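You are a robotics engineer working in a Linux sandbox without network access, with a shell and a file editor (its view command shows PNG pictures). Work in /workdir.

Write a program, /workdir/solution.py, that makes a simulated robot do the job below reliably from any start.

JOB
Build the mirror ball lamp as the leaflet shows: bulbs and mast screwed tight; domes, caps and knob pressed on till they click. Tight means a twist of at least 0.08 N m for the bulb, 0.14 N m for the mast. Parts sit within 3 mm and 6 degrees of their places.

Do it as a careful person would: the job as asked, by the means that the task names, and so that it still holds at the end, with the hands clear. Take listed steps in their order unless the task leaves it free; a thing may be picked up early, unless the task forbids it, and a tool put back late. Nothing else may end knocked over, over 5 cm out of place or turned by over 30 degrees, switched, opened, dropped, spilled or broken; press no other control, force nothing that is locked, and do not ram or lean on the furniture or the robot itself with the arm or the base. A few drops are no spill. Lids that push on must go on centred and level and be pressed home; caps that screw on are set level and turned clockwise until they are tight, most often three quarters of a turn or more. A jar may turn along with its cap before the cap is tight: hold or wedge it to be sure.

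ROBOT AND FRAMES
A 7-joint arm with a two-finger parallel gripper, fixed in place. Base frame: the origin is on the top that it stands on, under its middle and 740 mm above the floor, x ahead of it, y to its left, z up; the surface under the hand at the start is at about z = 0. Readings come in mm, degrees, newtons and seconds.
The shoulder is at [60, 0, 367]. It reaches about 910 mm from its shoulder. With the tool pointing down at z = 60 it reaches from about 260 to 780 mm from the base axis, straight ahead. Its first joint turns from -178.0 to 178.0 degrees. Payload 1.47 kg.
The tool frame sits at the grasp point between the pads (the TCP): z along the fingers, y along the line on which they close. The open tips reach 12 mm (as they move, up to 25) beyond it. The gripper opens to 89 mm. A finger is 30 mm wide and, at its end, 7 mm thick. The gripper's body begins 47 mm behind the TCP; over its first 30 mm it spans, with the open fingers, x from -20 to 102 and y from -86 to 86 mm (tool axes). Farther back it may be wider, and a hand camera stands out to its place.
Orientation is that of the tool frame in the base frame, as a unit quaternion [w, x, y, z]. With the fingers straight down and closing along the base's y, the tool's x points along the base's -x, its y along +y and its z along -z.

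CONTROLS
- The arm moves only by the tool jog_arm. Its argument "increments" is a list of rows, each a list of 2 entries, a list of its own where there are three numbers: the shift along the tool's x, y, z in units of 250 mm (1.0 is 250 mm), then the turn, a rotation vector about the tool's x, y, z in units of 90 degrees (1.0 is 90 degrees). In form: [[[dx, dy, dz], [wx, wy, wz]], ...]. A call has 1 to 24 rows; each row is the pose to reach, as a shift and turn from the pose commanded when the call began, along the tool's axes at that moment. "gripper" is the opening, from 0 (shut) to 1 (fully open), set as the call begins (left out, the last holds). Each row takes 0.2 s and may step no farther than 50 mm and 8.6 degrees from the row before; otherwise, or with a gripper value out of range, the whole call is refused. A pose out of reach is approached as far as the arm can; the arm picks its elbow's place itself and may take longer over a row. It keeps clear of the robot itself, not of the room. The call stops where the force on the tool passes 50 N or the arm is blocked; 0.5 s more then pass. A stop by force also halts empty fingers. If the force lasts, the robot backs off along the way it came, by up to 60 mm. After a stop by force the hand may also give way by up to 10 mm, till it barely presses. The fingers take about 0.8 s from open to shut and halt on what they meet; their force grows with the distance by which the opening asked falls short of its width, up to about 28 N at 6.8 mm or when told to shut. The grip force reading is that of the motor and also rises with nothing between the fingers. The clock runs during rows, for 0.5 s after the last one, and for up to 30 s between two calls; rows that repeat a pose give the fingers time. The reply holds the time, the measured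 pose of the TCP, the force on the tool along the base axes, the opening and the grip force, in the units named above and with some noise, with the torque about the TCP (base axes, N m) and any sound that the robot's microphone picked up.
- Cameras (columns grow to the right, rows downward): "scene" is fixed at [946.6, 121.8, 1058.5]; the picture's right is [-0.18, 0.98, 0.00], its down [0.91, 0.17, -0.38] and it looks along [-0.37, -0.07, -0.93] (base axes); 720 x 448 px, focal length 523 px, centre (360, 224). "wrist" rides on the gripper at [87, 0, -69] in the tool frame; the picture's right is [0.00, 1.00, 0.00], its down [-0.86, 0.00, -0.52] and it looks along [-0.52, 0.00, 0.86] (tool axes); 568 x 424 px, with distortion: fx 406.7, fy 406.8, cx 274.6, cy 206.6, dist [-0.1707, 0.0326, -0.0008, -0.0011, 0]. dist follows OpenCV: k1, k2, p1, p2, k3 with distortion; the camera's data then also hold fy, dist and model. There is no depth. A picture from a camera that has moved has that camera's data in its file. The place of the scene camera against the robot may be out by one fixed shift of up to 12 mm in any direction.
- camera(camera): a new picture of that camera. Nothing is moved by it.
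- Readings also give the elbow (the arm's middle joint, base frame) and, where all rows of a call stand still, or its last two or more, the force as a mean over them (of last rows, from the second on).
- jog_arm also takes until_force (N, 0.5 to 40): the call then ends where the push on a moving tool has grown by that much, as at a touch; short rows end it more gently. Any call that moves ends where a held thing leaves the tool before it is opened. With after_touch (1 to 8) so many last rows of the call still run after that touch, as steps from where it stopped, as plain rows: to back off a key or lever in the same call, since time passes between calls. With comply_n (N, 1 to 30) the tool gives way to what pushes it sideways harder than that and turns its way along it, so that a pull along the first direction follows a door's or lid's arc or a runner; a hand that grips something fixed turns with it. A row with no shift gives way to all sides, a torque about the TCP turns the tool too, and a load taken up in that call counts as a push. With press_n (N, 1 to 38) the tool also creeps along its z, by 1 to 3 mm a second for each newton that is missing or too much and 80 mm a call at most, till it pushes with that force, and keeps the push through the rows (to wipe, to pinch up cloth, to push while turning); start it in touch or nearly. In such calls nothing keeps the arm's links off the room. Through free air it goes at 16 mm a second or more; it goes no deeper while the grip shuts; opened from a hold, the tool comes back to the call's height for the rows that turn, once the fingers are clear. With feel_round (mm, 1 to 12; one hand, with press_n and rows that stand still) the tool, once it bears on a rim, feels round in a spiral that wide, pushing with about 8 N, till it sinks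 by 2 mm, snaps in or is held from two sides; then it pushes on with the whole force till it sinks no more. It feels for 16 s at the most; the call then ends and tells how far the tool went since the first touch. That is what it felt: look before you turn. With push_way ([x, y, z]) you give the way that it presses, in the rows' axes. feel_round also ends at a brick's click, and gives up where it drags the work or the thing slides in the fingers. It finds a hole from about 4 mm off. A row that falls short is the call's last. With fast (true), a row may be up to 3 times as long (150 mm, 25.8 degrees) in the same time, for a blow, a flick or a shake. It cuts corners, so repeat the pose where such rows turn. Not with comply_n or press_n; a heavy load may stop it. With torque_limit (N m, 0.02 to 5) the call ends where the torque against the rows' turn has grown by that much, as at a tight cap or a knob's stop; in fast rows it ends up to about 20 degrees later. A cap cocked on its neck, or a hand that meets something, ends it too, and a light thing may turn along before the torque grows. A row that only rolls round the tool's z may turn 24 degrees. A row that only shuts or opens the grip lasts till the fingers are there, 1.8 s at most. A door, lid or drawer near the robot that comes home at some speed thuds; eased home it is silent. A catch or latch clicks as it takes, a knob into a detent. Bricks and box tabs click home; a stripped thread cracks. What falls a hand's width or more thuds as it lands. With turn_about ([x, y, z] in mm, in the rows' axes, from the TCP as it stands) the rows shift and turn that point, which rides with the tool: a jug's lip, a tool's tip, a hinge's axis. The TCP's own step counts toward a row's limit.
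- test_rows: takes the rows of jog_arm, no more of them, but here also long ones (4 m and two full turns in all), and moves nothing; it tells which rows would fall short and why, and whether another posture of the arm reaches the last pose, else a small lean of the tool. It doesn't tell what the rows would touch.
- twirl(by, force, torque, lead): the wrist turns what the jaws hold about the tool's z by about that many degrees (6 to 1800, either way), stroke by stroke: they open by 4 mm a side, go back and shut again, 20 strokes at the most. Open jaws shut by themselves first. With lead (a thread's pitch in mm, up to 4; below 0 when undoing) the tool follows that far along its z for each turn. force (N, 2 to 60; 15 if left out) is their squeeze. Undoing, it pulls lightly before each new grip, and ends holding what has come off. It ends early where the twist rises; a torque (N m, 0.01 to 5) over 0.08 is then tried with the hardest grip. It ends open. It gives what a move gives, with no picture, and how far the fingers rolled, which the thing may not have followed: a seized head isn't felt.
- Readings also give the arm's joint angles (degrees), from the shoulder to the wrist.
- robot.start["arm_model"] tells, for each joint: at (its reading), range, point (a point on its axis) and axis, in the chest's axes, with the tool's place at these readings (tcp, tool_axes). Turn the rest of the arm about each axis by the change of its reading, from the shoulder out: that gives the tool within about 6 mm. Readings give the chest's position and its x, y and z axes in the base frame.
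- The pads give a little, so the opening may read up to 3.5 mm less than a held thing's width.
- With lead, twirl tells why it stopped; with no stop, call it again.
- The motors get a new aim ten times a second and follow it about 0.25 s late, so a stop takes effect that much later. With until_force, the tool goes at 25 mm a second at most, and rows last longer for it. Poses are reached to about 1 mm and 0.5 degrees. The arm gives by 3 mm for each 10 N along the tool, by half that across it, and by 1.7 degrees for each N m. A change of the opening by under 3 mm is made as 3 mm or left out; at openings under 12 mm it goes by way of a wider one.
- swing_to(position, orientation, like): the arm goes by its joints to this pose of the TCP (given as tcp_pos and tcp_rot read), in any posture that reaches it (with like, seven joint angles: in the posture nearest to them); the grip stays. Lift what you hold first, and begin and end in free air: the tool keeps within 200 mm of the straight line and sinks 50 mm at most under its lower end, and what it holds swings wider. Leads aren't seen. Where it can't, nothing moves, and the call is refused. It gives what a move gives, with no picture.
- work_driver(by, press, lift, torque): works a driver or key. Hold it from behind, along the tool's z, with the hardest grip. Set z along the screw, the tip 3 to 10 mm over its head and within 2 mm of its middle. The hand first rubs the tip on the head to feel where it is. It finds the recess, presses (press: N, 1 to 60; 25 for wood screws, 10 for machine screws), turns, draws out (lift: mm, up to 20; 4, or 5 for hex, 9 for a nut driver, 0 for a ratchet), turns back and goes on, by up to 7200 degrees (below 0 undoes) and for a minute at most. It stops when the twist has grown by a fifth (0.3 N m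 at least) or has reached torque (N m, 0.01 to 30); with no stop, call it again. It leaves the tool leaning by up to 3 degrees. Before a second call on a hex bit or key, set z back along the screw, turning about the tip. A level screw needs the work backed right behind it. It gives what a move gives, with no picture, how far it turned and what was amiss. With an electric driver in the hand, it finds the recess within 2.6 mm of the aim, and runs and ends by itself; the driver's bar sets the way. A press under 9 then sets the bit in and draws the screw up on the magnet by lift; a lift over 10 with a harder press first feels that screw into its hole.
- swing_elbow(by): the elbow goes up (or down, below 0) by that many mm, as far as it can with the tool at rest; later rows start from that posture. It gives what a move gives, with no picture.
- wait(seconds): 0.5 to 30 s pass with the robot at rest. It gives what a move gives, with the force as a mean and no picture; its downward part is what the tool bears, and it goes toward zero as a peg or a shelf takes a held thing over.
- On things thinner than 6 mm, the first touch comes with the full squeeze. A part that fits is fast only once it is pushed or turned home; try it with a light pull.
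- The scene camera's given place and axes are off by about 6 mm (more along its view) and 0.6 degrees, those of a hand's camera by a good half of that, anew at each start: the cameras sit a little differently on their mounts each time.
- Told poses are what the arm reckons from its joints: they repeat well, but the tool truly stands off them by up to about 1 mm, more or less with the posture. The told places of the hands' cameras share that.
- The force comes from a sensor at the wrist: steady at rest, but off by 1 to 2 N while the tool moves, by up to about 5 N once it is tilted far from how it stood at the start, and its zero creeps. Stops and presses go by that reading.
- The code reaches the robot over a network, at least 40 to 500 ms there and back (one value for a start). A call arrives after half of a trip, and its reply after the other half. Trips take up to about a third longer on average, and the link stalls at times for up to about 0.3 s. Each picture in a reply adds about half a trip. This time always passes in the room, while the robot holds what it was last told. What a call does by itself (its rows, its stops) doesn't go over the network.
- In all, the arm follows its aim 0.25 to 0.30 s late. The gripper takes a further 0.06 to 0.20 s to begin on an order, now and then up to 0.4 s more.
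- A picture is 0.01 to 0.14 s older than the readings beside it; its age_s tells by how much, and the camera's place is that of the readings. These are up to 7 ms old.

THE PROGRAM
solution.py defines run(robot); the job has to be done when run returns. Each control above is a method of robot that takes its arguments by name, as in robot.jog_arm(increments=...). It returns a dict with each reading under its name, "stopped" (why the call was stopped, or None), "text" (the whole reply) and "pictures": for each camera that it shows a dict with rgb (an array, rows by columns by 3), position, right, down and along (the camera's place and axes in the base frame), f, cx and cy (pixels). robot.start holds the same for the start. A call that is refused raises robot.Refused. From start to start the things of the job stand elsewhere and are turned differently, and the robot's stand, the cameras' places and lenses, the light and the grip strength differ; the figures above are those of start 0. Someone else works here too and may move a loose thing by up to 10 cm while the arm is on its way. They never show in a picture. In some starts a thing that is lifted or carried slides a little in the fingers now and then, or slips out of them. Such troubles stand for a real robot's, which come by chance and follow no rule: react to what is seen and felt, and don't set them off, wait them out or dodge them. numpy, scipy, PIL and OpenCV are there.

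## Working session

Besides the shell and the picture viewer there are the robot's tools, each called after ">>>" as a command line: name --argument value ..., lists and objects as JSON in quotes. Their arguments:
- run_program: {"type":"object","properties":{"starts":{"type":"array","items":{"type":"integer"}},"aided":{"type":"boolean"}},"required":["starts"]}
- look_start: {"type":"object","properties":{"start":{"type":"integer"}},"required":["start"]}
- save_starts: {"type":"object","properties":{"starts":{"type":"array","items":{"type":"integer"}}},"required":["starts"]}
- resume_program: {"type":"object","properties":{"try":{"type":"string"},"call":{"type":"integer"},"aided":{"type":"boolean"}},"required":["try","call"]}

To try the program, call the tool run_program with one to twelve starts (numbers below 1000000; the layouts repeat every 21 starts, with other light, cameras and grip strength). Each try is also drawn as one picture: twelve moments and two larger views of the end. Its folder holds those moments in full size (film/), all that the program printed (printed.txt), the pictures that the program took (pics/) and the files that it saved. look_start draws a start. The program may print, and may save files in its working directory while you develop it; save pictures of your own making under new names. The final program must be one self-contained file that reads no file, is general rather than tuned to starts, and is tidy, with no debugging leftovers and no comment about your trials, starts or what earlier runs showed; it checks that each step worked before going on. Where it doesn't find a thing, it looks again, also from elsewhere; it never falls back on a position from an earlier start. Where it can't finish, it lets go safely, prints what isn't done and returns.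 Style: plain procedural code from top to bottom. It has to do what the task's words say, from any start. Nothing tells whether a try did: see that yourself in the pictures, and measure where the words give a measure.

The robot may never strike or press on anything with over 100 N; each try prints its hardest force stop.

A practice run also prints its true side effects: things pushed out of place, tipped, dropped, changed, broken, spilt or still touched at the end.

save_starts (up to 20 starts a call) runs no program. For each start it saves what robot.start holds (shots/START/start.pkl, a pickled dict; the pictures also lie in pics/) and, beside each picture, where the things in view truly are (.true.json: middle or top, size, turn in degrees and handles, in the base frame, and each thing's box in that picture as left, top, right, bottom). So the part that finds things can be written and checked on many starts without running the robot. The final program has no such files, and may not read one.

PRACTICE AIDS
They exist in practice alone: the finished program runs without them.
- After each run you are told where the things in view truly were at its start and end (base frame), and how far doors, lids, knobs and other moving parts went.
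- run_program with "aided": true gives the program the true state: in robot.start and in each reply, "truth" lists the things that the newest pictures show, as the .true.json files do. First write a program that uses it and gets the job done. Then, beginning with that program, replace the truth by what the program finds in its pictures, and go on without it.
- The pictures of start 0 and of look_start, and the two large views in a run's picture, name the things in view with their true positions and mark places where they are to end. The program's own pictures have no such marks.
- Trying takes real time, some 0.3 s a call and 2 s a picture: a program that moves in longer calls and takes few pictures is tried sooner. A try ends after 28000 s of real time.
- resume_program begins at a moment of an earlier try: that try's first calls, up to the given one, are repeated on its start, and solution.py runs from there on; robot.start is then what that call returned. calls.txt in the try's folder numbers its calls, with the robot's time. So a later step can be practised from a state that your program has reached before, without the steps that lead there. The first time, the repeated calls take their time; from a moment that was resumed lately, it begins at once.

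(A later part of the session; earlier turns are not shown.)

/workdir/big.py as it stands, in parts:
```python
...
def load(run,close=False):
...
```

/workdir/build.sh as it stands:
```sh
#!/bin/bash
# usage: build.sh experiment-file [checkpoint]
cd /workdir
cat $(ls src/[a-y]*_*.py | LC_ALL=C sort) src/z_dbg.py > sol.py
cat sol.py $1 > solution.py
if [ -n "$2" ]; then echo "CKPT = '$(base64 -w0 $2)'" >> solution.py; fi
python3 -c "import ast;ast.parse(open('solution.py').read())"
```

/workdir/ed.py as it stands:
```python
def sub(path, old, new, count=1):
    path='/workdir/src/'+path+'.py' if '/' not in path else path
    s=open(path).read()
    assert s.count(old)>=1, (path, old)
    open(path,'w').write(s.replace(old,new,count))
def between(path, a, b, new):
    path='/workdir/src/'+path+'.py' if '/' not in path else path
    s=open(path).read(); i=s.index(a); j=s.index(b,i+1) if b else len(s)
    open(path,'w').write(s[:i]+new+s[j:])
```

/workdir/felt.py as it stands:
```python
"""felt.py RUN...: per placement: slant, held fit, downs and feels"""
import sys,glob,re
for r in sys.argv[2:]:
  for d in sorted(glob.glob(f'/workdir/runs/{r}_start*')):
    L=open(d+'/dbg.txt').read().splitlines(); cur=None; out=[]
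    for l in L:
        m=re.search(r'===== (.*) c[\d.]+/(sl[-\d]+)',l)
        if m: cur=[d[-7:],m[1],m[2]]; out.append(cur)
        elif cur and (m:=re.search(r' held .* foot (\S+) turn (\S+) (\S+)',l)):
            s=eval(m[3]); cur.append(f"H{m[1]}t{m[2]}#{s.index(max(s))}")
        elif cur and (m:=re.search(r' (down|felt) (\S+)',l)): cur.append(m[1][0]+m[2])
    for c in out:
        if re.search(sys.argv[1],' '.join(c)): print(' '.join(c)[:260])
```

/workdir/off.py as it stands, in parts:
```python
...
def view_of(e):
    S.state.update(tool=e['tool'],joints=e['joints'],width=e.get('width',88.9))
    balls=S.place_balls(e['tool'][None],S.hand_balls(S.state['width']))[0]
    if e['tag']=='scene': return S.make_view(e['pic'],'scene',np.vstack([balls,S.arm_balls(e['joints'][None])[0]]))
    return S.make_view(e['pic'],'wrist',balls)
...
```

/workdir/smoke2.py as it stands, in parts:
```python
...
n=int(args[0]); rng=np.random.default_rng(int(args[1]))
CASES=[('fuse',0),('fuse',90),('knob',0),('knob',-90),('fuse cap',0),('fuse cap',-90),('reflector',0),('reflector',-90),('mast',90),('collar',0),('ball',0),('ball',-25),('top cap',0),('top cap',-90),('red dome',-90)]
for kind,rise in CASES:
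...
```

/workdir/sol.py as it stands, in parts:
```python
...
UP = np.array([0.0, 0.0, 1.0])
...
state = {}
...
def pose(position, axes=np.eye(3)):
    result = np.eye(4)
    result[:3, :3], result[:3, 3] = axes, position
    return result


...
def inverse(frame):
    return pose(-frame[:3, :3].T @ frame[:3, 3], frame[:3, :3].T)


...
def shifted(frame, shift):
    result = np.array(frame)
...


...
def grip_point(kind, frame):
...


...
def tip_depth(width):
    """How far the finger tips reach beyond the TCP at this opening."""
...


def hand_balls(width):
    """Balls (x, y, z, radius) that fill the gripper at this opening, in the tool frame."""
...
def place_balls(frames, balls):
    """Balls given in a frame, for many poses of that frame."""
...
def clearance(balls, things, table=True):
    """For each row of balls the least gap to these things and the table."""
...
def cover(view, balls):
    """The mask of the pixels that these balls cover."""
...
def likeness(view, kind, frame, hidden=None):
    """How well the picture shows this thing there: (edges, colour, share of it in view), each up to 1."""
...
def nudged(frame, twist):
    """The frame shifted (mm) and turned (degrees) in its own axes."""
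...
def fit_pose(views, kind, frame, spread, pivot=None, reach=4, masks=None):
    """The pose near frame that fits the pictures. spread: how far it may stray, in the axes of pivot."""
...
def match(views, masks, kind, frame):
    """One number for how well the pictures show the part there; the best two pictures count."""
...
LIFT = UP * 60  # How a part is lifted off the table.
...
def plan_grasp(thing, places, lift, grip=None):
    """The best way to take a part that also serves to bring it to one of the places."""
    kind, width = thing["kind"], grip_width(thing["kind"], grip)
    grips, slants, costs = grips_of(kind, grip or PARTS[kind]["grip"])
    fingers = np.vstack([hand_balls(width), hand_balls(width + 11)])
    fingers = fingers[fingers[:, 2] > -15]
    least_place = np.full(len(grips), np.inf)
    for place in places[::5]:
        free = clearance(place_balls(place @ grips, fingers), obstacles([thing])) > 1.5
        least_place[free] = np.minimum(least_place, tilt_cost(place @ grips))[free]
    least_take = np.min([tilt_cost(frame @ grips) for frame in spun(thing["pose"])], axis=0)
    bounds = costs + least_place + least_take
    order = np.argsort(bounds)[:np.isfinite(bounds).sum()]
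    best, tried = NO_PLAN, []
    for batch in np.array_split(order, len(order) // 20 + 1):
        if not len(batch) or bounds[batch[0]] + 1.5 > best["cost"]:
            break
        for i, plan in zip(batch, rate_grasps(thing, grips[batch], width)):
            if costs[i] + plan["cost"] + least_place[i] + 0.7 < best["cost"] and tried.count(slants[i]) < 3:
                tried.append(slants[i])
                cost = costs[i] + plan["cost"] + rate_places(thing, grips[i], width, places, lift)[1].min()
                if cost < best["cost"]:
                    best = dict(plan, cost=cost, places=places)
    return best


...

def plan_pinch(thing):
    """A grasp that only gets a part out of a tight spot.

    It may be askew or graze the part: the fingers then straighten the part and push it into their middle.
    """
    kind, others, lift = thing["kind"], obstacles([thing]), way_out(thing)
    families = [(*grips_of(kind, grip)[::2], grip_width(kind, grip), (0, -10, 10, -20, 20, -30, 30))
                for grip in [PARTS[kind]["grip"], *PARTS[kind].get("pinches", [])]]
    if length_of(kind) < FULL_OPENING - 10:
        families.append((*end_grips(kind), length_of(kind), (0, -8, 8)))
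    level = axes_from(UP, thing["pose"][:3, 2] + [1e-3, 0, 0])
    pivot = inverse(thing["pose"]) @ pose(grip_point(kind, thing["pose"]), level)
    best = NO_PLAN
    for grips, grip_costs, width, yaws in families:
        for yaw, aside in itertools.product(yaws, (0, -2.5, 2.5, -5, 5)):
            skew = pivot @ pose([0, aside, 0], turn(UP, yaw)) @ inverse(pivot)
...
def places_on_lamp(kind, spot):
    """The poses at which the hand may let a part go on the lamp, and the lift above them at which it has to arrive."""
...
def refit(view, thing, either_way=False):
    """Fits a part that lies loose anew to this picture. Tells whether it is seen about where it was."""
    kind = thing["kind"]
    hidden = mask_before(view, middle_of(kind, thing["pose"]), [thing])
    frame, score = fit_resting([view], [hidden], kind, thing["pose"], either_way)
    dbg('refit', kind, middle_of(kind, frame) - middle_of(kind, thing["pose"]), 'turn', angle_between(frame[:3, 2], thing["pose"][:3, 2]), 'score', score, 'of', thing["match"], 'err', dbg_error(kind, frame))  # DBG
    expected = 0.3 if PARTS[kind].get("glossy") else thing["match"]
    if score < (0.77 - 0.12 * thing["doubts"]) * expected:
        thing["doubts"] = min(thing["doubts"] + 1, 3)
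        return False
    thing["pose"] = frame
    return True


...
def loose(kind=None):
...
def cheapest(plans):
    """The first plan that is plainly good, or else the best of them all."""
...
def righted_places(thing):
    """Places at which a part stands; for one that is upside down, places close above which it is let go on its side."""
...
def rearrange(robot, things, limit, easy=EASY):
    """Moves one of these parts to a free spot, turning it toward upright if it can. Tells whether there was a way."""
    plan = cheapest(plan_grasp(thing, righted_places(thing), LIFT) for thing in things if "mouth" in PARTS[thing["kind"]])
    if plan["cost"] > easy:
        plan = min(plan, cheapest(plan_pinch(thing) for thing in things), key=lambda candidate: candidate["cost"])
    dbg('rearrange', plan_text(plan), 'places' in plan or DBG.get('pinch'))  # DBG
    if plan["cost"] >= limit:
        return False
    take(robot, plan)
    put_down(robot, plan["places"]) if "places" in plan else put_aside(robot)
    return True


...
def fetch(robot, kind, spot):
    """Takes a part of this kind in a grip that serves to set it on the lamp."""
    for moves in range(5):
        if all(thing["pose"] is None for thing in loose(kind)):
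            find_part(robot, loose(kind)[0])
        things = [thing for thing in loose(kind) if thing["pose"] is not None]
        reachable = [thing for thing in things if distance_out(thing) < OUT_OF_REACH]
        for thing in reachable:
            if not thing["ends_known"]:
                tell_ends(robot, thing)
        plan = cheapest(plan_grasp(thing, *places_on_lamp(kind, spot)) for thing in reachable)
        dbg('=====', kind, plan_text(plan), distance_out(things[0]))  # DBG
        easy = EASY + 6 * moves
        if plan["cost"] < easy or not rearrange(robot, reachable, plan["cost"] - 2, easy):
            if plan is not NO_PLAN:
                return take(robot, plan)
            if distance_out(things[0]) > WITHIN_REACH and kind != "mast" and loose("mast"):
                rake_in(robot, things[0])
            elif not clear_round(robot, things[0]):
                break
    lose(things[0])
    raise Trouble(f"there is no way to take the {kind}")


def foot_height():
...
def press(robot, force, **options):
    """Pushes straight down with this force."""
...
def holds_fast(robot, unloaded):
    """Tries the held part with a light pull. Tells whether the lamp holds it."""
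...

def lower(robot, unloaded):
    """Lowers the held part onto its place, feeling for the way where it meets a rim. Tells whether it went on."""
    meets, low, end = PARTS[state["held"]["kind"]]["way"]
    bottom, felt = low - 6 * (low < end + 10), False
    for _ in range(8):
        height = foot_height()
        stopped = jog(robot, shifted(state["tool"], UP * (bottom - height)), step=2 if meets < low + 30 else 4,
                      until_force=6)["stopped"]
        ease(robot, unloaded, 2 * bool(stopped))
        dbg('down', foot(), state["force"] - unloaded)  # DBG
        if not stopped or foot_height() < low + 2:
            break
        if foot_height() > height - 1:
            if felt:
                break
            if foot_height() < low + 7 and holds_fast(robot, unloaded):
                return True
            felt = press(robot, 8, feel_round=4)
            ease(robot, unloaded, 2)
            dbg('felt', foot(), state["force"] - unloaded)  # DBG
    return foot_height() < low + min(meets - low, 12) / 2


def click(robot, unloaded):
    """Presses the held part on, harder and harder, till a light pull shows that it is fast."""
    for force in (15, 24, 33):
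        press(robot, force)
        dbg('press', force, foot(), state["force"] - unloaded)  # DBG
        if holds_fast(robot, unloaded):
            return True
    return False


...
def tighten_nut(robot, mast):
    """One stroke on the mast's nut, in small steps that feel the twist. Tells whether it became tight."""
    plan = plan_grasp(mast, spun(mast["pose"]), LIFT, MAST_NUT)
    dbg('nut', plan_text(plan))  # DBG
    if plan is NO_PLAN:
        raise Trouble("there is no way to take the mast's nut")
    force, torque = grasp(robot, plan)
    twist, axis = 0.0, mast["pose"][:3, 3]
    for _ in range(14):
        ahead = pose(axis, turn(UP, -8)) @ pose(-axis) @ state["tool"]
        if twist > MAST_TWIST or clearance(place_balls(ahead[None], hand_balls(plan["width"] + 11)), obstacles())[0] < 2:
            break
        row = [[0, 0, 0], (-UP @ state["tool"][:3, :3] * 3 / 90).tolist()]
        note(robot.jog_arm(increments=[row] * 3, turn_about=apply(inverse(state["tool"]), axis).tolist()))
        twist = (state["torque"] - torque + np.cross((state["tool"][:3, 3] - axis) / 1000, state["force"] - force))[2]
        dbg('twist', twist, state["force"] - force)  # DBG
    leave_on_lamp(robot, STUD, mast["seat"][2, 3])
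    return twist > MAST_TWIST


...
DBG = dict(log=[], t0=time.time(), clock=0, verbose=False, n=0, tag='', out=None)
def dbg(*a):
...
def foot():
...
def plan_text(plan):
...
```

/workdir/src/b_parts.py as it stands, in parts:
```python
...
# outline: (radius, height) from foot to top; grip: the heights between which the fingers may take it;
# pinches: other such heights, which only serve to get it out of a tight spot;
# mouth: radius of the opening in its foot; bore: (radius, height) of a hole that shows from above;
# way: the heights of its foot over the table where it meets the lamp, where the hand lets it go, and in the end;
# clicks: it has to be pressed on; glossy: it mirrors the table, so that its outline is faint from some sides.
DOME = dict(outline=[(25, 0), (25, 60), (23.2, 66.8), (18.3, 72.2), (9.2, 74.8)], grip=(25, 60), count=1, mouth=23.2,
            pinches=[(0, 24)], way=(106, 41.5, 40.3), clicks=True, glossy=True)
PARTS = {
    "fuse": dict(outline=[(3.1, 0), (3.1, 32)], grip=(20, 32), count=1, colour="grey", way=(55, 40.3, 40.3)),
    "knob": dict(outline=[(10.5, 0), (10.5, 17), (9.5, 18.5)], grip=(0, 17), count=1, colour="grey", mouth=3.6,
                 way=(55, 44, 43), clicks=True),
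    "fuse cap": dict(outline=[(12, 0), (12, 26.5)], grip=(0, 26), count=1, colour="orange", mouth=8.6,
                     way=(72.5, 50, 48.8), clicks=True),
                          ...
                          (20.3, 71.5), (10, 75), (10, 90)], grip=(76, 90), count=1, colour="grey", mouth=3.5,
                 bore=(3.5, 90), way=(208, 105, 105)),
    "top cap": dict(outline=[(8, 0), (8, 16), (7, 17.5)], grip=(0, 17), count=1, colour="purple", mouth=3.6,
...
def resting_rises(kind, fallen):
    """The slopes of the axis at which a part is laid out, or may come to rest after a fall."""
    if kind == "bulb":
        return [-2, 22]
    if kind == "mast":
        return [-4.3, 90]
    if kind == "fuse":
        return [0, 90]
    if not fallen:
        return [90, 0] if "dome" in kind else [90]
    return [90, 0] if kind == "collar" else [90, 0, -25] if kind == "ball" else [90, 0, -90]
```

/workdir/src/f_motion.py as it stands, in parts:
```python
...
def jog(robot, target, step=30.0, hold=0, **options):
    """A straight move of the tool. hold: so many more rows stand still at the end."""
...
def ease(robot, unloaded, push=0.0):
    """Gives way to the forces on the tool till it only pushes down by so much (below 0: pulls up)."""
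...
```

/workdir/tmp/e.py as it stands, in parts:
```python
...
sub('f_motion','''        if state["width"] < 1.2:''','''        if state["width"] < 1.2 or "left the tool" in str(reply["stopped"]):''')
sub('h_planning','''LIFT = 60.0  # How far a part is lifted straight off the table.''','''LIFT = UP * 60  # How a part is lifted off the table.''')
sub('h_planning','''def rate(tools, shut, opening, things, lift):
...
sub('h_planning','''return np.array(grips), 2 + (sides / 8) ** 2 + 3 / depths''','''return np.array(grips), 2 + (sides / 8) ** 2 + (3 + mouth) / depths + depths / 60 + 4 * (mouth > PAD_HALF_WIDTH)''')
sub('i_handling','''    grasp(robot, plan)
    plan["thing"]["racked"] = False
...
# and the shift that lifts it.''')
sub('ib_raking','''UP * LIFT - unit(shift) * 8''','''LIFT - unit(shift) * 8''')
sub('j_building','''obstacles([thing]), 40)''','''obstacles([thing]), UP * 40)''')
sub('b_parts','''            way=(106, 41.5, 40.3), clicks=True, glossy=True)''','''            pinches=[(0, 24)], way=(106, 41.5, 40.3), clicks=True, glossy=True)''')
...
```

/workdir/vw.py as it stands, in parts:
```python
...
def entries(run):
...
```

View /workdir/tmp/o.png

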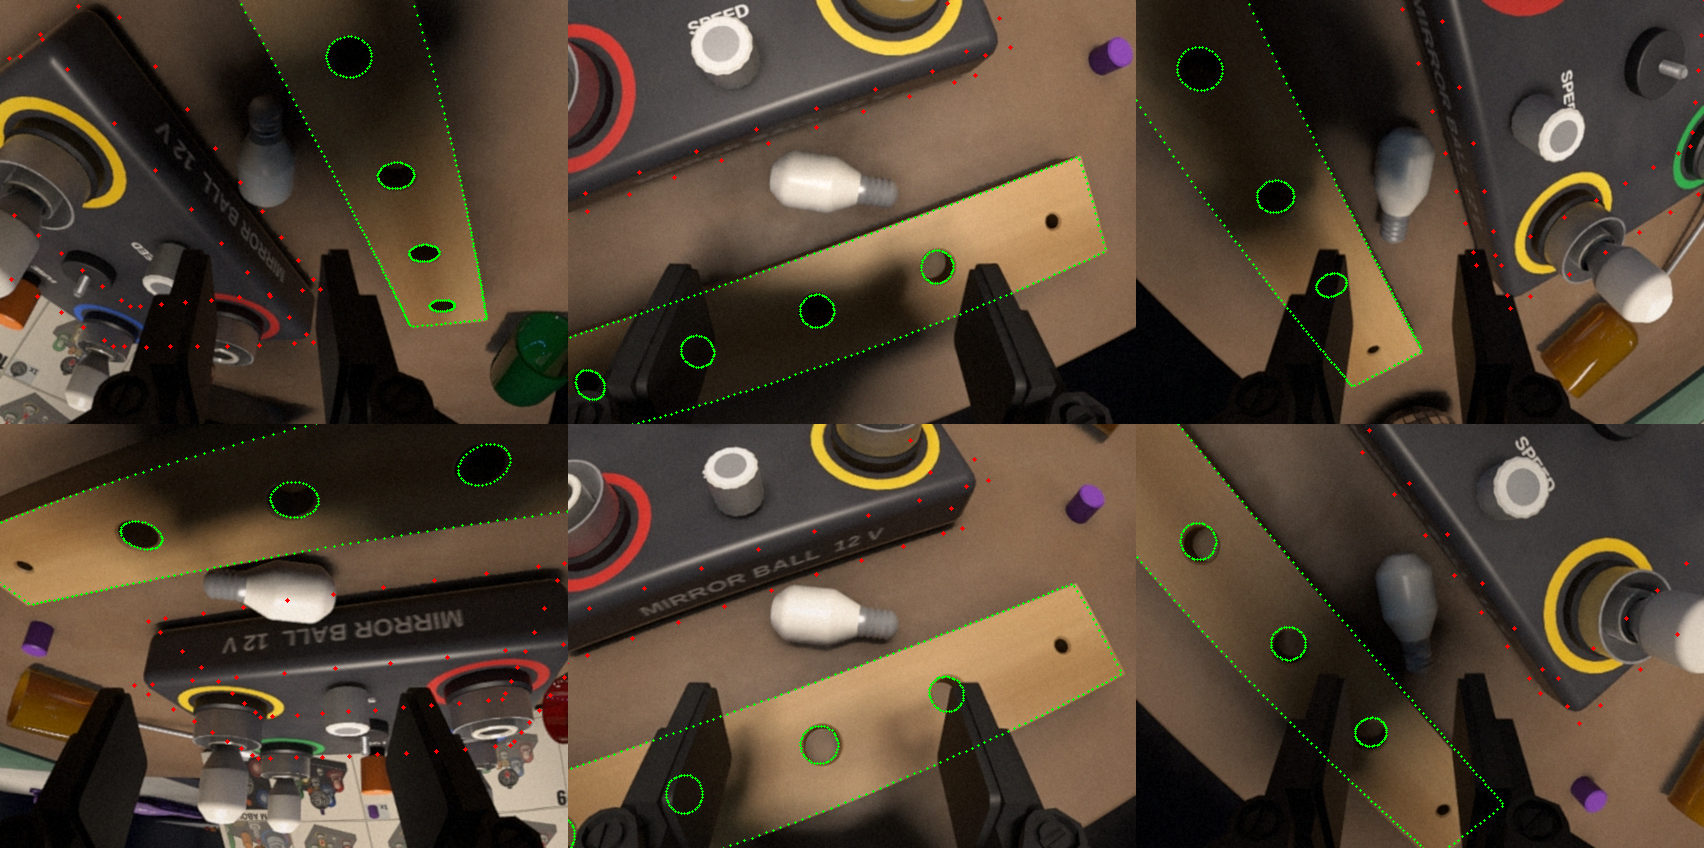

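```bash
cd /workdir && cat > tmp/t3.py <<'EOF'
import pickle,numpy as np,time
import sol as S
np.set_printoptions(precision=1,suppress=True,linewidth=200)
n,st=pickle.load(open('runs/030_start97/ckpt_404.pkl','rb'))
S.state.update(st)
b=S.loose('bulb')[0]
d0=S.distance_to
def box(width):
    tip=S.tip_depth(width); pts=[(x,s*(width/2+y),tip-z,0) for x in np.linspace(-15,15,11) for s in(-1,1) for y in (0,3.5,7) for z in (0,3,6,10)]
    return np.array(pts)
for m in (0,1,1.5,2,3):
    S.distance_to=lambda k,p: d0(k,p)-m*(k=='rack')
    t0=time.time(); p=S.plan_pinch(b)
    if p is S.NO_PLAN: print(m,'none'); continue
    tool=b['pose']@p['grasp']
    S.distance_to=d0
    print(m,S.plan_text(p),S.DBG['pinch'],'z',tool[2,3].round(1),'box gap rack',[S.clearance(S.place_balls(tool[None],box(w)),[S.state['rack']],False).round(1) for w in (p['opening'],p['width'])],'lamp',S.clearance(S.place_balls(tool[None],box(p['opening'])),[S.state['lamp']],False),round(time.time()-t0))
EOF
PYTHONPATH=.:$PYTHONPATH python3 tmp/t3.py; grep -c "met something" runs/02[3-9]_*/dbg.txt runs/030*/dbg.txt | grep -v ":0"; PYTHONPATH=.:$PYTHONPATH python3 felt.py bulb 026 027 028 030 2>&1 | cut -c1-200 | tail -90
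```

```text
0 c10.6/sl-110/tilt21/o5 (0, 0, 5, np.float64(25.6), 0.0) z 35.4 box gap rack [array([2.3]), array([4.5])] lamp [-0.5] 12
1 c17.4/sl-100/tilt13/o5 (20, 2.5, 5, np.float64(25.6), 2.725153695419857) z 36.1 box gap rack [array([3.9]), array([6.4])] lamp [2.8] 18
1.5 c17.4/sl-100/tilt13/o5 (20, 2.5, 5, np.float64(25.6), 2.725153695419857) z 36.1 box gap rack [array([3.9]), array([6.4])] lamp [2.8] 16
2 c19.5/sl-100/tilt13/o5 (30, 2.5, 5, np.float64(25.6), 2.9551187679751765) z 36.4 box gap rack [array([4.2]), array([6.7])] lamp [4.2] 16
3 none
runs/026_start73/dbg.txt:2
runs/027_start75/dbg.txt:2
runs/030_start97/dbg.txt:5
start73 bulb sl70 H[-0.09,-0.15,-0.02]t0.19#0 d[-70.6,-54.8,56.1]
start74 bulb sl70 H[2.7,10.6,2.5]t17.8#4 H[-0.01,0.24,0.1]t0.27#0
start74 bulb sl60
start74 bulb sl70 H[-0.54,0.21,0.01]t0.21#0 d[-70.0,56.0,58.8] d[-69.4,55.7,55.0]
start74 bulb sl80 H[-0.22,-0.1,-0.07]t0.35#0 d[70.1,54.8,56.7]
start74 bulb sl70 H[-0.27,-0.21,0.16]t0.15#0 d[70.2,-54.4,55.1]
start74 bulb sl90 H[-0.65,-0.09,-0.01]t0.17#0 d[-69.7,-54.5,55.5]
start75 bulb sl40 H[-0.26,-0.42,0.01]t0.08#0 d[-71.0,55.1,54.0]
start75 bulb sl70 H[0.03,-0.27,0.04]t0.35#0 d[69.7,55.4,56.1]
start75 bulb sl80 H[-0.83,-0.15,0.16]t0.3#0 d[69.3,-54.3,55.3]
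start75 bulb sl70
start75 bulb sl-30 H[13.9,-7.5,4.5]t23.8#7 H[-0.02,0.1,0.13]t0.24#0 d[-68.0,-56.5,61.7] d[-68.2,-56.5,55.9]
start77 bulb sl70 H[-1.3,0.4,0.5]t0.03#0 d[-69.4,54.5,57.0]
start77 bulb sl60 H[0.39,-0.36,0.05]t0.03#0 d[69.8,54.8,55.5]
start77 bulb sl60 H[-0.49,-0.24,0.09]t0.14#0 d[70.8,-55.2,55.9]
start77 bulb sl90 H[-0.49,0.5,0.51]t0.15#0 d[-69.8,-55.0,56.5]
start84 bulb sl70 H[0.29,-0.51,0.24]t0.08#0 d[-68.8,54.4,58.2] d[-68.9,54.4,58.3] f[-67.9,54.0,58.2] d[-67.9,53.9,58.2]
start84 bulb sl70 H[-0.31,0.35,0.22]t0.04#0 d[70.4,53.9,59.6] d[70.3,54.2,59.6] f[68.9,47.9,59.7] d[68.8,48.1,59.7]
start84 bulb sl80 H[-0.45,0.74,0.65]t0.16#0 d[70.8,-54.8,55.9]
start84 bulb sl80 H[-0.43,0.03,0.3]t0.4#0 d[-69.8,-55.2,56.2]
start93 bulb sl70 H[0.46,-0.22,0.06]t0.11#0 d[-69.1,54.6,55.7]
start93 bulb sl70 H[-0.92,-0.08,0.14]t0.07#0 d[69.3,55.4,56.2]
start93 bulb sl70 H[-0.42,-0.14,0.09]t0.19#0 d[70.0,-54.4,55.6]
start93 bulb sl70 H[-0.59,-0.41,0.07]t0.36#0 d[-70.1,-54.4,55.4]
start78 bulb sl-30 H[12.1,11.4,5.4]t25.3#7 H[0.1,-0.1,-0.26]t0.15#0 d[-69.4,55.2,65.3] d[-69.9,55.3,65.3] f[-68.6,56.3,55.8] d[-68.6,56.3,55.8]
start78 bulb sl50 H[11.9,-7.2,3.0]t21.9#4 H[-0.1,-0.07,0.01]t0.06#0 d[69.4,54.1,57.2] H[0.41,0.15,0.45]t0.06#0
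start78 bulb sl70
start78 bulb sl70 H[0.27,-0.15,-0.18]t0.16#0 d[69.4,-55.3,58.0] d[69.4,-55.3,58.0] f[67.8,-57.6,58.1] d[68.0,-57.4,58.1] H[0.09,0.35,-0.12]t0.28#0
start78 bulb sl70 H[3.5,-3.5,0.5]t7.6#3 d[-69.9,-55.1,65.6] d[-70.0,-55.3,65.6] f[-70.5,-57.7,56.2] d[-70.7,-57.5,56.2]
start79 bulb sl70 H[-0.4,-0.19,0.16]t0.19#0 d[-70.7,55.0,56.2]
start79 bulb sl70 H[-0.7,0.21,0.24]t0.03#0 d[69.6,54.8,57.0]
start79 bulb sl90 H[-0.48,0.4,0.47]t0.16#0 d[68.9,-55.0,55.3] H[-0.01,-0.14,-0.16]t0.3#0
start79 bulb sl60 H[-0.68,-0.33,0.16]t0.08#0 d[-70.5,-55.5,56.4]
start80 bulb sl70 H[-0.3,0.4,-0.06]t0.26#0 d[-70.8,55.5,55.6]
start80 bulb sl70 H[-0.69,0.04,0.16]t0.32#0 d[69.2,55.5,55.5]
start80 bulb sl70 H[-0.59,0.94,-0.32]t0.15#0 d[68.7,-54.7,61.0] d[68.7,-54.7,60.9] f[69.1,-53.3,54.4] d[69.1,-53.5,54.4]
start80 bulb sl70 H[0.63,-0.05,-0.14]t0.13#0 d[-70.2,-55.3,55.6]
start81 bulb sl80 H[4.7,-14.9,4.9]t27.6#6 H[-0.04,0.23,0.03]t0.15#0
start81 bulb sl40 H[-1.2,3.2,0.5]t10.5#4 d[-70.4,54.3,63.1] d[-70.4,54.4,63.2] f[-72.9,50.8,53.5] d[-72.9,50.7,53.5] H[-0.6,0.25,0.74]t0.03#0
start81 bulb sl60 H[-14.5,14.6,1.0]t23.9#7 H[-0.01,0.15,-0.0]t0.05#0 d[71.5,53.8,58.5] d[71.0,53.5,58.4] f[65.4,53.2,57.2] d[64.6,53.1,57.3]
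start81 bulb sl-50 H[0.33,0.07,-0.31]t0.06#0 d[70.0,54.8,55.1]
start81 bulb sl90 H[0.1,0.87,0.99]t0.21#0 d[70.5,-56.0,56.8]
start81 bulb sl90 H[0.7,0.4,-1.2]t0.28#0
start81 bulb sl70 H[0.31,0.5,0.05]t0.06#0 d[-68.9,-55.5,56.4]
start82 bulb sl60
start82 bulb sl80 H[-0.03,-0.19,-0.15]t0.14#0 d[-70.7,55.6,54.4]
start82 bulb sl60 H[-0.1,-0.28,0.01]t0.13#0 d[69.7,54.9,55.0]
start82 bulb sl-40 H[0.03,-0.15,0.74]t0.17#0 d[70.1,-54.9,64.2] d[70.1,-55.0,64.2] f[66.9,-58.0,64.1] d[66.3,-57.9,64.4] H[-0.06,-0.29,0.95]t0.11#0 d[70.5,-55.7,64.6] d[70.7,-55.7,64.7] f[64.0,-50.9,6
start82 bulb sl60 H[0.53,-0.91,-0.27]t0.05#0 d[-70.6,-54.5,54.1]
start83 bulb sl70 H[-0.11,-0.24,0.12]t0.05#0 d[-69.9,54.8,55.8]
start83 bulb sl60 H[-0.11,0.66,0.25]t0.27#0 d[70.6,56.4,53.8]
start83 bulb sl90 H[0.61,0.79,0.94]t0.21#0 d[71.6,-55.0,56.9]
start83 bulb sl70 H[0.05,-0.97,0.42]t2.5#2 d[-70.0,-55.2,58.4] d[-69.9,-55.1,58.4] f[-69.6,-55.2,58.4] d[-69.6,-55.3,58.5]
start88 bulb sl80 H[0.52,0.5,0.25]t0.13#0 d[-71.5,55.8,57.5] d[-71.6,55.8,57.4] f[-69.9,55.6,57.6] d[-69.9,55.4,57.6]
start88 bulb sl-30 H[0.72,-0.35,-0.7]t0.22#0 d[69.3,57.0,60.4] d[69.1,56.9,54.7]
start88 bulb sl70 H[-0.14,0.75,0.27]t0.15#0 d[69.2,-55.3,56.9]
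start88 bulb sl-70 H[1.0,-0.5,-1.1]t0.22#0 d[-71.4,-53.6,55.4]
tart103 bulb sl60
tart103 bulb sl80 H[-1.3,0.7,1.1]t0.4#0 d[-70.0,55.3,55.6]
tart103 bulb sl60 H[-0.52,0.57,0.23]t0.13#0 d[70.5,54.6,57.4] d[70.6,54.7,57.4] f[70.4,52.0,57.6] d[70.5,51.9,57.6]
tart103 bulb sl60 H[-0.6,1.1,0.4]t0.19#0 d[70.4,-54.8,55.3]
tart103 bulb sl60 H[-6.6,6.9,0.3]t10.5#5 H[0.06,-0.01,-0.02]t0.15#0 d[-69.1,-54.8,65.4] d[-69.0,-55.0,65.4] f[-71.0,-52.9,64.6] d[-71.1,-52.5,64.7] H[8.8,-8.5,1.5]t16.6#2 H[-0.36,0.29,0.13]t0.2#0 d[-6
tart106 bulb sl70 H[-0.41,-0.63,0.15]t0.17#0 d[-70.2,56.6,61.8] d[-71.4,56.8,55.3]
tart106 bulb sl70 H[-0.74,-0.04,0.27]t0.4#0 d[69.9,56.3,55.9]
tart106 bulb sl80 H[-0.69,-0.15,0.11]t0.22#0 d[69.5,-53.7,60.1] d[69.3,-53.8,56.3]
tart106 bulb sl90 H[-0.1,0.49,0.53]t0.51#0
tart106 bulb sl70 H[-1.0,0.2,0.2]t0.15#0 d[-70.4,-53.1,62.6] d[-70.5,-53.5,57.2] H[0.67,0.66,-0.22]t0.2#0
tart110 bulb sl-40 H[0.08,-0.43,0.09]t0.19#0 d[-69.5,54.0,63.5] d[-68.6,53.4,63.2] f[-72.8,61.3,53.9] d[-72.7,61.0,53.5]
tart110 bulb sl50 H[9.0,-8.0,2.4]t22.6#4 H[0.08,-0.14,-0.02]t0.2#0 d[-70.7,56.6,59.6] d[-70.6,56.9,53.1]
tart110 bulb sl70 H[0.39,-0.28,-0.17]t0.15#0 d[69.3,55.6,54.9]
tart110 bulb sl70 H[0.55,-0.44,-0.15]t0.52#0 d[69.4,-54.9,55.2]
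tart110 bulb sl80 H[-0.5,0.49,0.13]t0.22#0
tart110 bulb sl70 H[1.0,-0.9,-0.8]t0.15#0 d[-71.0,-56.2,58.8] d[-71.0,-56.2,58.8] f[-71.3,-57.8,59.2] d[-71.3,-57.7,59.2]
tart115 bulb sl70 H[0.02,0.64,0.25]t0.09#0 d[-69.4,54.8,56.5]
tart115 bulb sl50 H[-5.4,-10.1,2.3]t19.7#4 H[0.05,-0.04,0.01]t0.09#0 d[70.8,54.5,56.6]
tart115 bulb sl80 H[-1.0,-0.9,-7.4]t3.1#2 H[0.03,-0.03,0.0]t0.02#0 d[70.3,-56.6,55.8] H[-0.39,0.28,-0.47]t0.07#0
tart115 bulb sl70 H[0.33,0.32,0.16]t0.13#0 d[-69.4,-55.2,56.6] H[-0.14,0.09,0.21]t0.54#0
tart121 bulb sl40 H[-1.5,10.8,1.8]t17.9#4 H[0.71,-0.59,-0.21]t0.12#0 d[-70.8,54.7,51.4]
tart121 bulb sl70 H[0.4,-2.0,-0.6]t0.31#0 d[69.0,55.0,54.3]
tart121 bulb sl90 H[-0.23,0.1,0.18]t0.03#0 d[70.3,-54.6,55.6] H[0.32,-0.53,-0.7]t0.33#0
tart121 bulb sl60 H[-0.25,-0.35,0.07]t0.17#0 d[-70.4,-55.3,53.4]
start91 bulb sl70 H[0.02,-0.46,-0.16]t0.08#0 d[-70.2,54.9,57.4] d[-70.1,54.8,57.5] f[-74.0,54.7,58.0] d[-74.1,54.7,58.0]
start91 bulb sl70 H[0.3,-3.6,0.7]t6.4#3 d[70.9,54.3,64.4] d[70.7,53.6,63.2] d[70.6,53.5,57.1]
start91 bulb sl50 H[1.2,11.8,2.2]t20.6#4 H[-0.19,0.06,0.02]t0.15#0 d[69.9,-55.4,57.6] d[69.9,-55.4,57.6] f[68.5,-56.1,57.7] d[68.4,-56.1,57.6]
start91 bulb sl80 H[-0.34,0.31,0.28]t0.14#0 d[-70.1,-55.0,56.9]
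start97 bulb sl70 H[0.1,0.47,-0.16]t0.19#0 d[-70.3,55.4,56.6]
start97 bulb sl-30 H[0.1,-0.16,0.6]t0.02#0 d[69.6,55.0,64.8] d[69.9,55.1,64.8] f[73.3,53.7,59.2] d[73.4,53.8,59.2] H[-0.56,0.06,0.21]t0.3#0
start97 bulb sl60 H[0.21,-0.37,-0.07]t0.1#0 d[69.8,55.0,57.4] d[69.8,55.0,57.4] f[69.3,55.5,57.1] d[69.2,55.4,57.1] H[0.29,-0.16,-0.25]t0.1#0
start97 bulb sl70 H[0.9,-1.8,0.2]t3.3#2 d[68.9,-55.4,57.1] H[-0.94,0.25,-0.49]t0.09#0
start97 bulb sl60 H[0.11,-0.42,0.13]t0.1#0 d[-69.8,-54.4,56.3]
```

```bash
cd /workdir && cat > tmp/t4.py <<'EOF'
import glob,os,re,numpy as np,pickle
import sol as S, vw
from sol import *
np.set_printoptions(precision=2,suppress=True,linewidth=250)
def hyps(view):
    kind, before = state["held"]["kind"], view["tool"] @ state["in_hand"]
    pivot = pose(grip_point(kind, before), view["tool"][:3, :3])
    hidden = cover(view, place_balls(view["tool"][None], hand_balls(state["width"]))[0]) & False
    out=[]
    for swung in range(-35,36,5):
        guess = nudged(pivot, np.r_[0,0,0, 0, swung, 0])
        frame = fit_pose([view], kind, guess @ inverse(pivot) @ before, [2, 0.5, 2, 0.7, 1, 0.7], guess, 12, [hidden])
        out.append(likeness(view, kind, frame, hidden)[0])
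    return np.array(out)
for d in sorted(glob.glob('runs/02[78]_*')+glob.glob('runs/030_*')):
    log=open(d+'/dbg.txt').read().split('\n')
    for e in vw.entries(os.path.basename(d)):
        if e['tag']!='hover bulb' or not e['state']['held']: continue
        i=[k for k,l in enumerate(log) if l.startswith(f"{e['n']}|") and ' held ' in l]
        if not i: continue
        nxt=[l for l in log[i[0]+1:i[0]+4] if ' down ' in l]
        if not nxt or 'carry' in log[i[0]+1]: continue
        z=float(re.search(r'down \[[^,]*,[^,]*,([^\]]*)\]',nxt[0]).group(1))
        g=inverse(e['state']['in_hand']); sl=np.degrees(np.arctan2(-g[0, 2], -g[2, 2]))
        if z<60.5 and abs(sl)>55: continue
        v=vw.view_of(e); h=hyps(v)
        print(d[5:],e['n'],'sl %4.0f z %.1f'%(sl,z),'turn',re.search(r'turn ([\d.]+)',log[i[0]]).group(1),'best',(h.argmax()-7)*5,(h*100).astype(int))
EOF
PYTHONPATH=.:$PYTHONPATH python3 tmp/t4.py
```

```text
027_start75 222 sl   40 z 54.0 turn 0.08 best -10 [52 49 55 67 77 89 87 86 86 85 84 74 66 62 64]
027_start75 323 sl  -54 z 61.7 turn 0.24 best 0 [46 51 50 52 60 64 65 67 66 64 65 61 57 51 48]
028_start78 268 sl  -55 z 65.3 turn 0.15 best -5 [46 51 46 55 65 73 78 77 77 77 76 70 63 57 52]
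028_start78 434 sl   70 z 65.6 turn 7.6 best -10 [46 42 42 47 53 61 56 47 41 37 59 32 47 46 58]
028_start80 316 sl   70 z 61.0 turn 0.15 best -5 [51 39 45 52 56 61 70 69 64 64 55 66 51 52 43]
028_start81 269 sl   40 z 63.1 turn 10.5 best -20 [60 61 76 89 69 88 38 39  9 43 54 39 40 45 37]
028_start81 325 sl   36 z 58.5 turn 0.05 best -10 [55 63 83 59 66 84 69 76 56 52 48 50 48 59 56]
028_start81 380 sl  -50 z 55.1 turn 0.06 best 15 [28 38 46 50 51 63 73 73 75 77 78 72 67 62 55]
028_start82 352 sl  -40 z 64.2 turn 0.17 best 15 [18 28 31 41 42 45 43 51 56 59 62 60 57 56 51]
028_start82 363 sl  -40 z 64.6 turn 0.11 best 15 [28 33 36 46 45 48 53 55 57 56 58 56 51 50 47]
028_start88 256 sl  -30 z 60.4 turn 0.22 best 5 [32 35 39 47 48 56 63 72 76 73 69 68 68 67 62]
030_start103 331 sl   49 z 65.4 turn 0.15 best 5 [36 60 68 71 80 82 76 38 90 49 71 54 57 47 44]
030_start106 249 sl   70 z 61.8 turn 0.17 best -10 [51 47 35 48 64 70 69 69 62 64 61 40 59 19 49]
030_start106 366 sl   70 z 62.6 turn 0.15 best -10 [52 48 46 47 56 67 59 59 61 49 43 42 37 20 42]
030_start110 220 sl  -40 z 63.5 turn 0.19 best 30 [32 36 36 43 47 46 47 58 69 68 70 71 72 74 71]
030_start91 263 sl   70 z 64.4 turn 6.4 best -5 [45 39 45 47 45 61 68 59 53 50 52 38 48 48 65]
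030_start97 255 sl  -30 z 64.8 turn 0.02 best 30 [17 19 30 33 37 41 45 46 48 50 54 59 60 60 59]
```

```bash
cd /workdir && cat > tmp/t5.py <<'EOF'
import glob,re,numpy as np,json
rows=[]
for d in sorted(glob.glob('runs/02[3-8]_*')+glob.glob('runs/030_*')):
    try: log=open(d+'/dbg.txt').read().split('\n')
    except: continue
    for i,l in enumerate(log):
        m=re.match(r'(\d+)\|\d+ held bulb foot (\[.*?\]) turn ([\d.]+) (\[.*?\])',l)
        if not m: continue
        f=np.array(json.loads(m.group(4)))
        if len(f)!=8 or f.argmax()!=0: continue
        nxt=[x for x in log[i+1:i+4] if ' down ' in x]
        if not nxt or 'carry' in log[i+1]: continue
        z=float(re.search(r'down \[[^,]*,[^,]*,([^\]]*)\]',nxt[0]).group(1))
        rows.append((round(f[1:].max()-f[0]+0.12,2),int(f[1:].argmax()+1),z,d[5:],m.group(1)))
rows.sort(reverse=True)
print(len(rows))
for r in rows[:32]: print(r)
EOF
python3 tmp/t5.py
```

```text
111
(np.float64(0.12), 4, 57.4, '030_start91', '223')
(np.float64(0.12), 3, 66.4, '023_start45', '246')
(np.float64(0.12), 1, 63.5, '030_start110', '220')
(np.float64(0.12), 1, 58.0, '028_start78', '360')
(np.float64(0.11), 3, 55.6, '023_start43', '388')
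(np.float64(0.11), 2, 55.3, '026_start69', '236')
(np.float64(0.1), 5, 54.4, '026_start71', '303')
(np.float64(0.1), 4, 56.2, '028_start79', '199')
(np.float64(0.1), 3, 57.0, '028_start79', '230')
(np.float64(0.1), 1, 56.5, '030_start115', '243')
(np.float64(0.1), 1, 56.1, '026_start73', '437')
(np.float64(0.1), 1, 55.1, '027_start74', '335')
(np.float64(0.09), 7, 53.8, '028_start83', '271')
(np.float64(0.09), 5, 55.0, '028_start82', '323')
(np.float64(0.09), 5, 51.4, '030_start121', '223')
(np.float64(0.09), 4, 59.6, '027_start84', '265')
(np.float64(0.09), 4, 55.2, '026_start69', '265')
(np.float64(0.09), 1, 57.6, '023_start47', '662')
(np.float64(0.09), 1, 56.4, '023_start47', '704')
(np.float64(0.09), 1, 55.1, '026_start71', '209')
(np.float64(0.08), 2, 56.6, '030_start97', '224')
(np.float64(0.08), 1, 56.5, '023_start47', '735')
(np.float64(0.08), 1, 56.0, '026_start69', '348')
(np.float64(0.07), 7, 64.8, '030_start97', '255')
(np.float64(0.07), 5, 64.2, '028_start82', '352')
(np.float64(0.07), 5, 54.1, '028_start82', '401')
(np.float64(0.07), 3, 55.4, '026_start69', '296')
(np.float64(0.07), 2, 62.6, '030_start106', '366')
(np.float64(0.07), 2, 56.4, '028_start79', '304')
(np.float64(0.07), 2, 55.9, '023_start45', '313')
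(np.float64(0.07), 1, 59.6, '030_start110', '279')
(np.float64(0.07), 1, 57.4, '030_start103', '248')
```

```bash
cd /workdir && cat > tmp/e1.py <<'EOF'
from ed import *
sub('b_parts', '''# clicks: it has to be pressed on; glossy: it mirrors the table, so that its outline is faint from some sides.''',
'''# clicks: it has to be pressed on; faint: how well it still matches from a side where it mirrors the table.''')
sub('b_parts', 'clicks=True, glossy=True)', 'clicks=True, faint=0.3)')
sub('b_parts', '''                 bore=(3.5, 90), way=(208, 105, 105)),''', '''                 pinches=[(28, 48)], bore=(3.5, 90), way=(208, 105, 105), faint=0.42),''')
sub('b_parts', '[90, 0, -25] if kind == "ball"', '[90, -28] if kind == "ball"')
sub('b_parts', "# pinches: other such heights, which only serve to get it out of a tight spot;", "# pinches: other such heights, which only serve to get it out of a tight spot or to stand it up;")
sub('i_handling', '''    expected = 0.3 if PARTS[kind].get("glossy") else thing["match"]
    if score < (0.77 - 0.12 * thing["doubts"]) * expected:''', '''    if score < (0.77 - 0.12 * thing["doubts"]) * PARTS[kind].get("faint", thing["match"]):''')
sub('ib_raking', '''    plan = cheapest(plan_grasp(thing, righted_places(thing), LIFT) for thing in things if "mouth" in PARTS[thing["kind"]])
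''', '''    plan = cheapest(plan_grasp(thing, righted_places(thing), LIFT, grip) for thing in things
                    if "mouth" in PARTS[thing["kind"]] for grip in grip_zones(thing))
''')
sub('h_planning', '''                for grip in [PARTS[kind]["grip"], *PARTS[kind].get("pinches", [])]]''', '''                for grip in grip_zones(thing)]''')
sub('h_planning', '''def plan_pinch(thing):''', '''def grip_zones(thing):
    """The heights between which a part may be taken in order to move it. A ball that has toppled is taken round its belly."""
    part = PARTS[thing["kind"]]
    return [part["grip"]] * (not toppled_ball(thing)) + part.get("pinches", [])


def plan_pinch(thing):''')
sub('h_planning', '''def grip_zones(thing):''', '''def toppled_ball(thing):
    return thing["kind"] == "ball" and thing["pose"][2, 2] < 0.5


def grip_zones(thing):''')
sub('j_building', '''        plan = cheapest(plan_grasp(thing, *places_on_lamp(kind, spot)) for thing in reachable)
''', '''        plan = cheapest(plan_grasp(thing, *places_on_lamp(kind, spot)) for thing in reachable if not toppled_ball(thing))
''')
sub('h_planning', '''    fingers = np.vstack([hand_balls(width), hand_balls(width + 11)])
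''', '''    if kind == "bulb":  # The camera tells best from aslant above a bulb how it sits between the fingers.
        costs += 4 * (slants < 55)
    fingers = np.vstack([hand_balls(width), hand_balls(width + 11)])
''')
between('j_building', 'def lower(robot, unloaded):', 'def click(', '''def lower(robot, unloaded):
    """Lowers the held part onto its place, feeling for the way where it meets a rim. Tells whether it went on.

    A bulb is in its socket as soon as it is low enough, unless it was dragged aside and so tilted in the fingers.
    """
    bulb, start = state["held"]["kind"] == "bulb", state["tool"]
    meets, low, end = PARTS[state["held"]["kind"]]["way"]
    bottom, enough, felt = low - 6 * (low < end + 10), low + min(meets - low, 12) / 2, False
    for _ in range(8):
        height = foot_height()
        stopped = jog(robot, shifted(state["tool"], UP * (bottom - height)), step=2 if meets < low + 30 else 4,
                      until_force=6)["stopped"]
        ease(robot, unloaded, 2 * bool(stopped))
        dbg('down', foot(), state["force"] - unloaded)  # DBG
        if not stopped or foot_height() < (enough if bulb else low + 2):
            break
        if foot_height() > height - 1:
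            if felt:
                break
            if foot_height() < low + 7 and holds_fast(robot, unloaded):
                return True
            felt = press(robot, 8, feel_round=4)
            ease(robot, unloaded, 2)
            dbg('felt', foot(), state["force"] - unloaded)  # DBG
    return foot_height() < enough and not (bulb and np.linalg.norm((state["tool"] - start)[:2, 3]) > 3)


''')
sub('j_building', 'for _ in range(14):\n        try:', 'for _ in range(20):\n        try:')
sub('smoke2.py'.join(['/workdir/','']), "('ball',0),('ball',-25)", "('ball',0),('ball',-28),('ball',-28),('ball',55),('ball',55)")
EOF
PYTHONPATH=.:$PYTHONPATH python3 tmp/e1.py && ./build.sh empty.py && grep -n glossy src/*.py; (PYTHONPATH=.:$PYTHONPATH timeout 500 python3 smoke2.py 10 1 ball > tmp/s1.txt 2>&1 & PYTHONPATH=.:$PYTHONPATH timeout 500 python3 smoke2.py 5 2 ball > tmp/s2.txt 2>&1; wait); cat tmp/s1.txt tmp/s2.txt | cut -c1-160
```

```text
## ball 0
0|0 ===== ball NONE 304.6
0|0 rearrange c2.1/sl-110/tilt20/o11 (0,0,14,np.float64(77.99939053423483),0.0)
0|25 ===== ball NONE 340.0
0|25 rearrange c10.9/sl-50/tilt68/o11 True
0|51 ===== ball c2.4/sl-10/tilt10/o18 340.0
   -> True 9
## ball -28
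0|0 ===== ball NONE 304.6
0|0 rearrange c2.6/sl90/tilt28/o11 (0,0,14,np.float64(77.99939053423483),0.0)
0|20 ===== ball NONE 304.6
0|20 rearrange c8.1/sl70/tilt48/o11 True
0|47 ===== ball c2.5/sl10/tilt10/o18 340.0
   -> True 9
## ball -28
0|0 ===== ball NONE 304.6
0|0 rearrange c8.2/sl70/tilt48/o11 True
0|29 ===== ball c2.5/sl10/tilt10/o18 340.0
   -> True 5
## ball 55
0|0 ===== ball c3.4/sl10/tilt25/o18 304.6
   -> True 2
## ball 55
0|0 ===== ball c3.8/sl10/tilt25/o18 304.6
   -> True 2
## ball 0
0|0 ===== ball NONE 372.0
0|0 rearrange c6.3/sl60/tilt30/o11 True
0|25 ===== ball c2.4/sl-0/tilt0/o18 405.0
   -> True 4
## ball -28
0|0 ===== ball NONE 372.0
0|0 rearrange c11.3/sl70/tilt50/o11 True
0|25 ===== ball c2.5/sl-0/tilt0/o18 405.0
   -> True 4
## ball -28
0|0 ===== ball NONE 372.0
0|0 rearrange c8.2/sl70/tilt48/o11 True
0|24 ===== ball c2.5/sl10/tilt10/o18 372.0
   -> True 4
## ball 55
0|0 ===== ball c2.9/sl10/tilt25/o18 372.0
   -> True 2
## ball 55
0|0 ===== ball c3.2/sl10/tilt25/o18 372.0
   -> True 2
```

```bash
cd /workdir && awk '$2>1580 && $2<1596' runs/030_start110/calls.txt; ./build.sh empty.py runs/030_start110/ckpt_675.pkl
```

```text
667 1580.3 s jog_arm
668 1582.6 s jog_arm
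669 1584.0 s wait
670 1585.4 s jog_arm
671 1587.3 s jog_arm
672 1588.3 s swing_to
673 1590.0 s swing_to
674 1590.4 s camera
675 1594.2 s swing_to
676 1594.6 s camera
```

>>> resume_program --try "030_start110" --call 672

```text
start 110: the program ran to its end; ended at 1694 s after 62 calls; force stops 0; side effects: none; picture: runs/034_start110/film.png
truly, at the start (base frame, mm): lamp base middle [460.0, 177.0, 33.0], turned 45.0 degrees; reflector middle [416.0, -124.0, 8.0], turned 109.0 degrees; reflector middle [253.0, -108.0, 8.0], turned -17.0 degrees; fuse middle [680.0, 116.0, 21.0], turned 45.0 degrees; collar middle [609.0, 462.0, 7.0], turned 53.0 degrees; mirror ball middle [772.0, 381.0, 45.0], turned 57.0 degrees; red dome middle [250.0, 139.0, 38.0], turned 29.0 degrees; bulb middle [455.0, -19.0, 13.0], turned -32.0 degrees; yellow dome middle [561.0, 368.0, 25.0], turned -148.0 degrees; bulb middle [699.0, 203.0, 13.0], turned 116.0 degrees; green dome middle [335.0, 54.0, 25.0], turned -136.0 degrees; bulb middle [635.0, 295.0, 13.0], turned 35.0 degrees; blue dome middle [335.0, -240.0, 25.0], turned 44.0 degrees; fuse cap middle [824.0, 234.0, 14.0], turned -87.0 degrees; speed knob middle [797.0, 190.0, 10.0], turned -25.0 degrees; mast middle [430.0, 359.0, 10.0], turned 49.0 degrees
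truly, at the end (base frame, mm): lamp base middle [459.0, 176.0, 33.0], turned 45.0 degrees; mirror ball middle [459.0, 176.0, 150.0], turned 112.0 degrees; red dome middle [449.0, 88.0, 78.0], turned -48.0 degrees; yellow dome middle [548.0, 187.0, 78.0], turned -73.0 degrees; green dome middle [470.0, 265.0, 78.0], turned 104.0 degrees; blue dome middle [371.0, 166.0, 78.0], turned 111.0 degrees; fuse cap middle [411.0, 225.0, 62.0], turned -178.0 degrees; speed knob middle [508.0, 128.0, 54.0], turned -55.0 degrees; tip cap middle [459.0, 176.0, 205.0], turned -163.0 degrees; bulb rack middle [597.0, 33.0, 9.0], turned 45.0 degrees
The lamp is built.
```

```bash
cd /workdir && cut -c1-170 runs/034_start110/dbg.txt | head -30
```

```text
675|1586    . z 195.7 F [1.9,-2.0,4.0] T [0.21,0.3,0.13] w 0.0 {'stopped': 'the held thing left the tool'}
675|1586 checkpoint before 17 ball
679|1592 assign ball [0.68,0.09]
679|1592 ===== ball c3.8/sl20/tilt20/o18 854.3
682|1600 refit ball [0.3,-0.47,-0.01] turn 0.16 score 0.6 of 0.68 err -
688|1612 grip ball 18.4 expected 20.0 F [0.4,-0.1,1.5]
689|1614 carry 1.9
691|1617 lamp [-0.26,-0.08,0.06] edges 0.89 share 0.14 1
691|1617 held ball foot [0.17,0.14,0.07] turn 0.2 [0.79,0.71,0.69,0.52,0.6,0.37,0.35,0.1] err -
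698|1632    . z 207.5 F [-0.5,-0.3,1.4] T [0.0,-0.03,0.01] w 18.4 {'stopped': 'row 6: touch'}
698|1632 down [-0.1,0.4,104.5] [-0.3,-0.1,1.7]
701|1635 lamp [-0.09,0.27,0.08] edges 0.96 share 0.22 1
701|1635 seated ball [1.2,0.6,-0.0] [0.71,0.95,1.0] err -
701|1635 checkpoint before 18 top cap
701|1635 ===== top cap c3.5/sl-0/tilt0/o18 755.5
704|1642 refit top cap [0.35,-0.28,-0.0] turn 0.01 score 0.98 of 0.75 err -
711|1654 grip top cap 15.7 expected 16.0 F [0.5,-0.5,0.8]
712|1656 carry 1.6
714|1658 lamp [0.11,0.23,0.22] edges 0.97 share 0.15 1
714|1658 held top cap foot [0.77,-0.23,0.56] turn 0.02 [0.85,0.72,0.8,0.37,0.75,0.69,0.57,0.67] err -
720|1668    . z 235.2 F [0.5,-2.2,1.9] T [0.05,-0.04,0.02] w 15.7 {'stopped': 'row 8: touch'}
720|1668 down [-0.1,-0.8,206.7] [0.5,-1.5,1.1]
721|1670    . z 235.4 F [0.0,-1.7,2.1] T [0.09,-0.01,0.02] w 15.7 {'stopped': 'row 4: touch'}
721|1670 down [-0.0,-0.7,207.0] [0.0,-1.0,1.3]
722|1674    . z 225.6 F [0.0,-0.9,2.6] T [0.09,0.04,0.02] w 15.7 {'stopped': 'row 8: it sank and bears again,or is held from two sides','the tool went since the first tou
722|1674 felt [-0.5,-1.6,197.2] [0.0,-0.2,1.8]
723|1675    . z 225.6 F [-0.6,-1.0,1.9] T [0.1,0.01,0.02] w 15.7 {'stopped': 'row 3: touch'}
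723|1675 down [-0.3,-1.8,197.2] [-0.6,-0.3,1.1]
724|1678    . z 224.3 F [-7.3,-3.9,15.7] T [0.03,0.17,0.06] w 15.7 {'heard': 'snap'}
724|1678 press 15 [-0.3,-2.1,195.9] [-7.3,-3.2,14.9]
```

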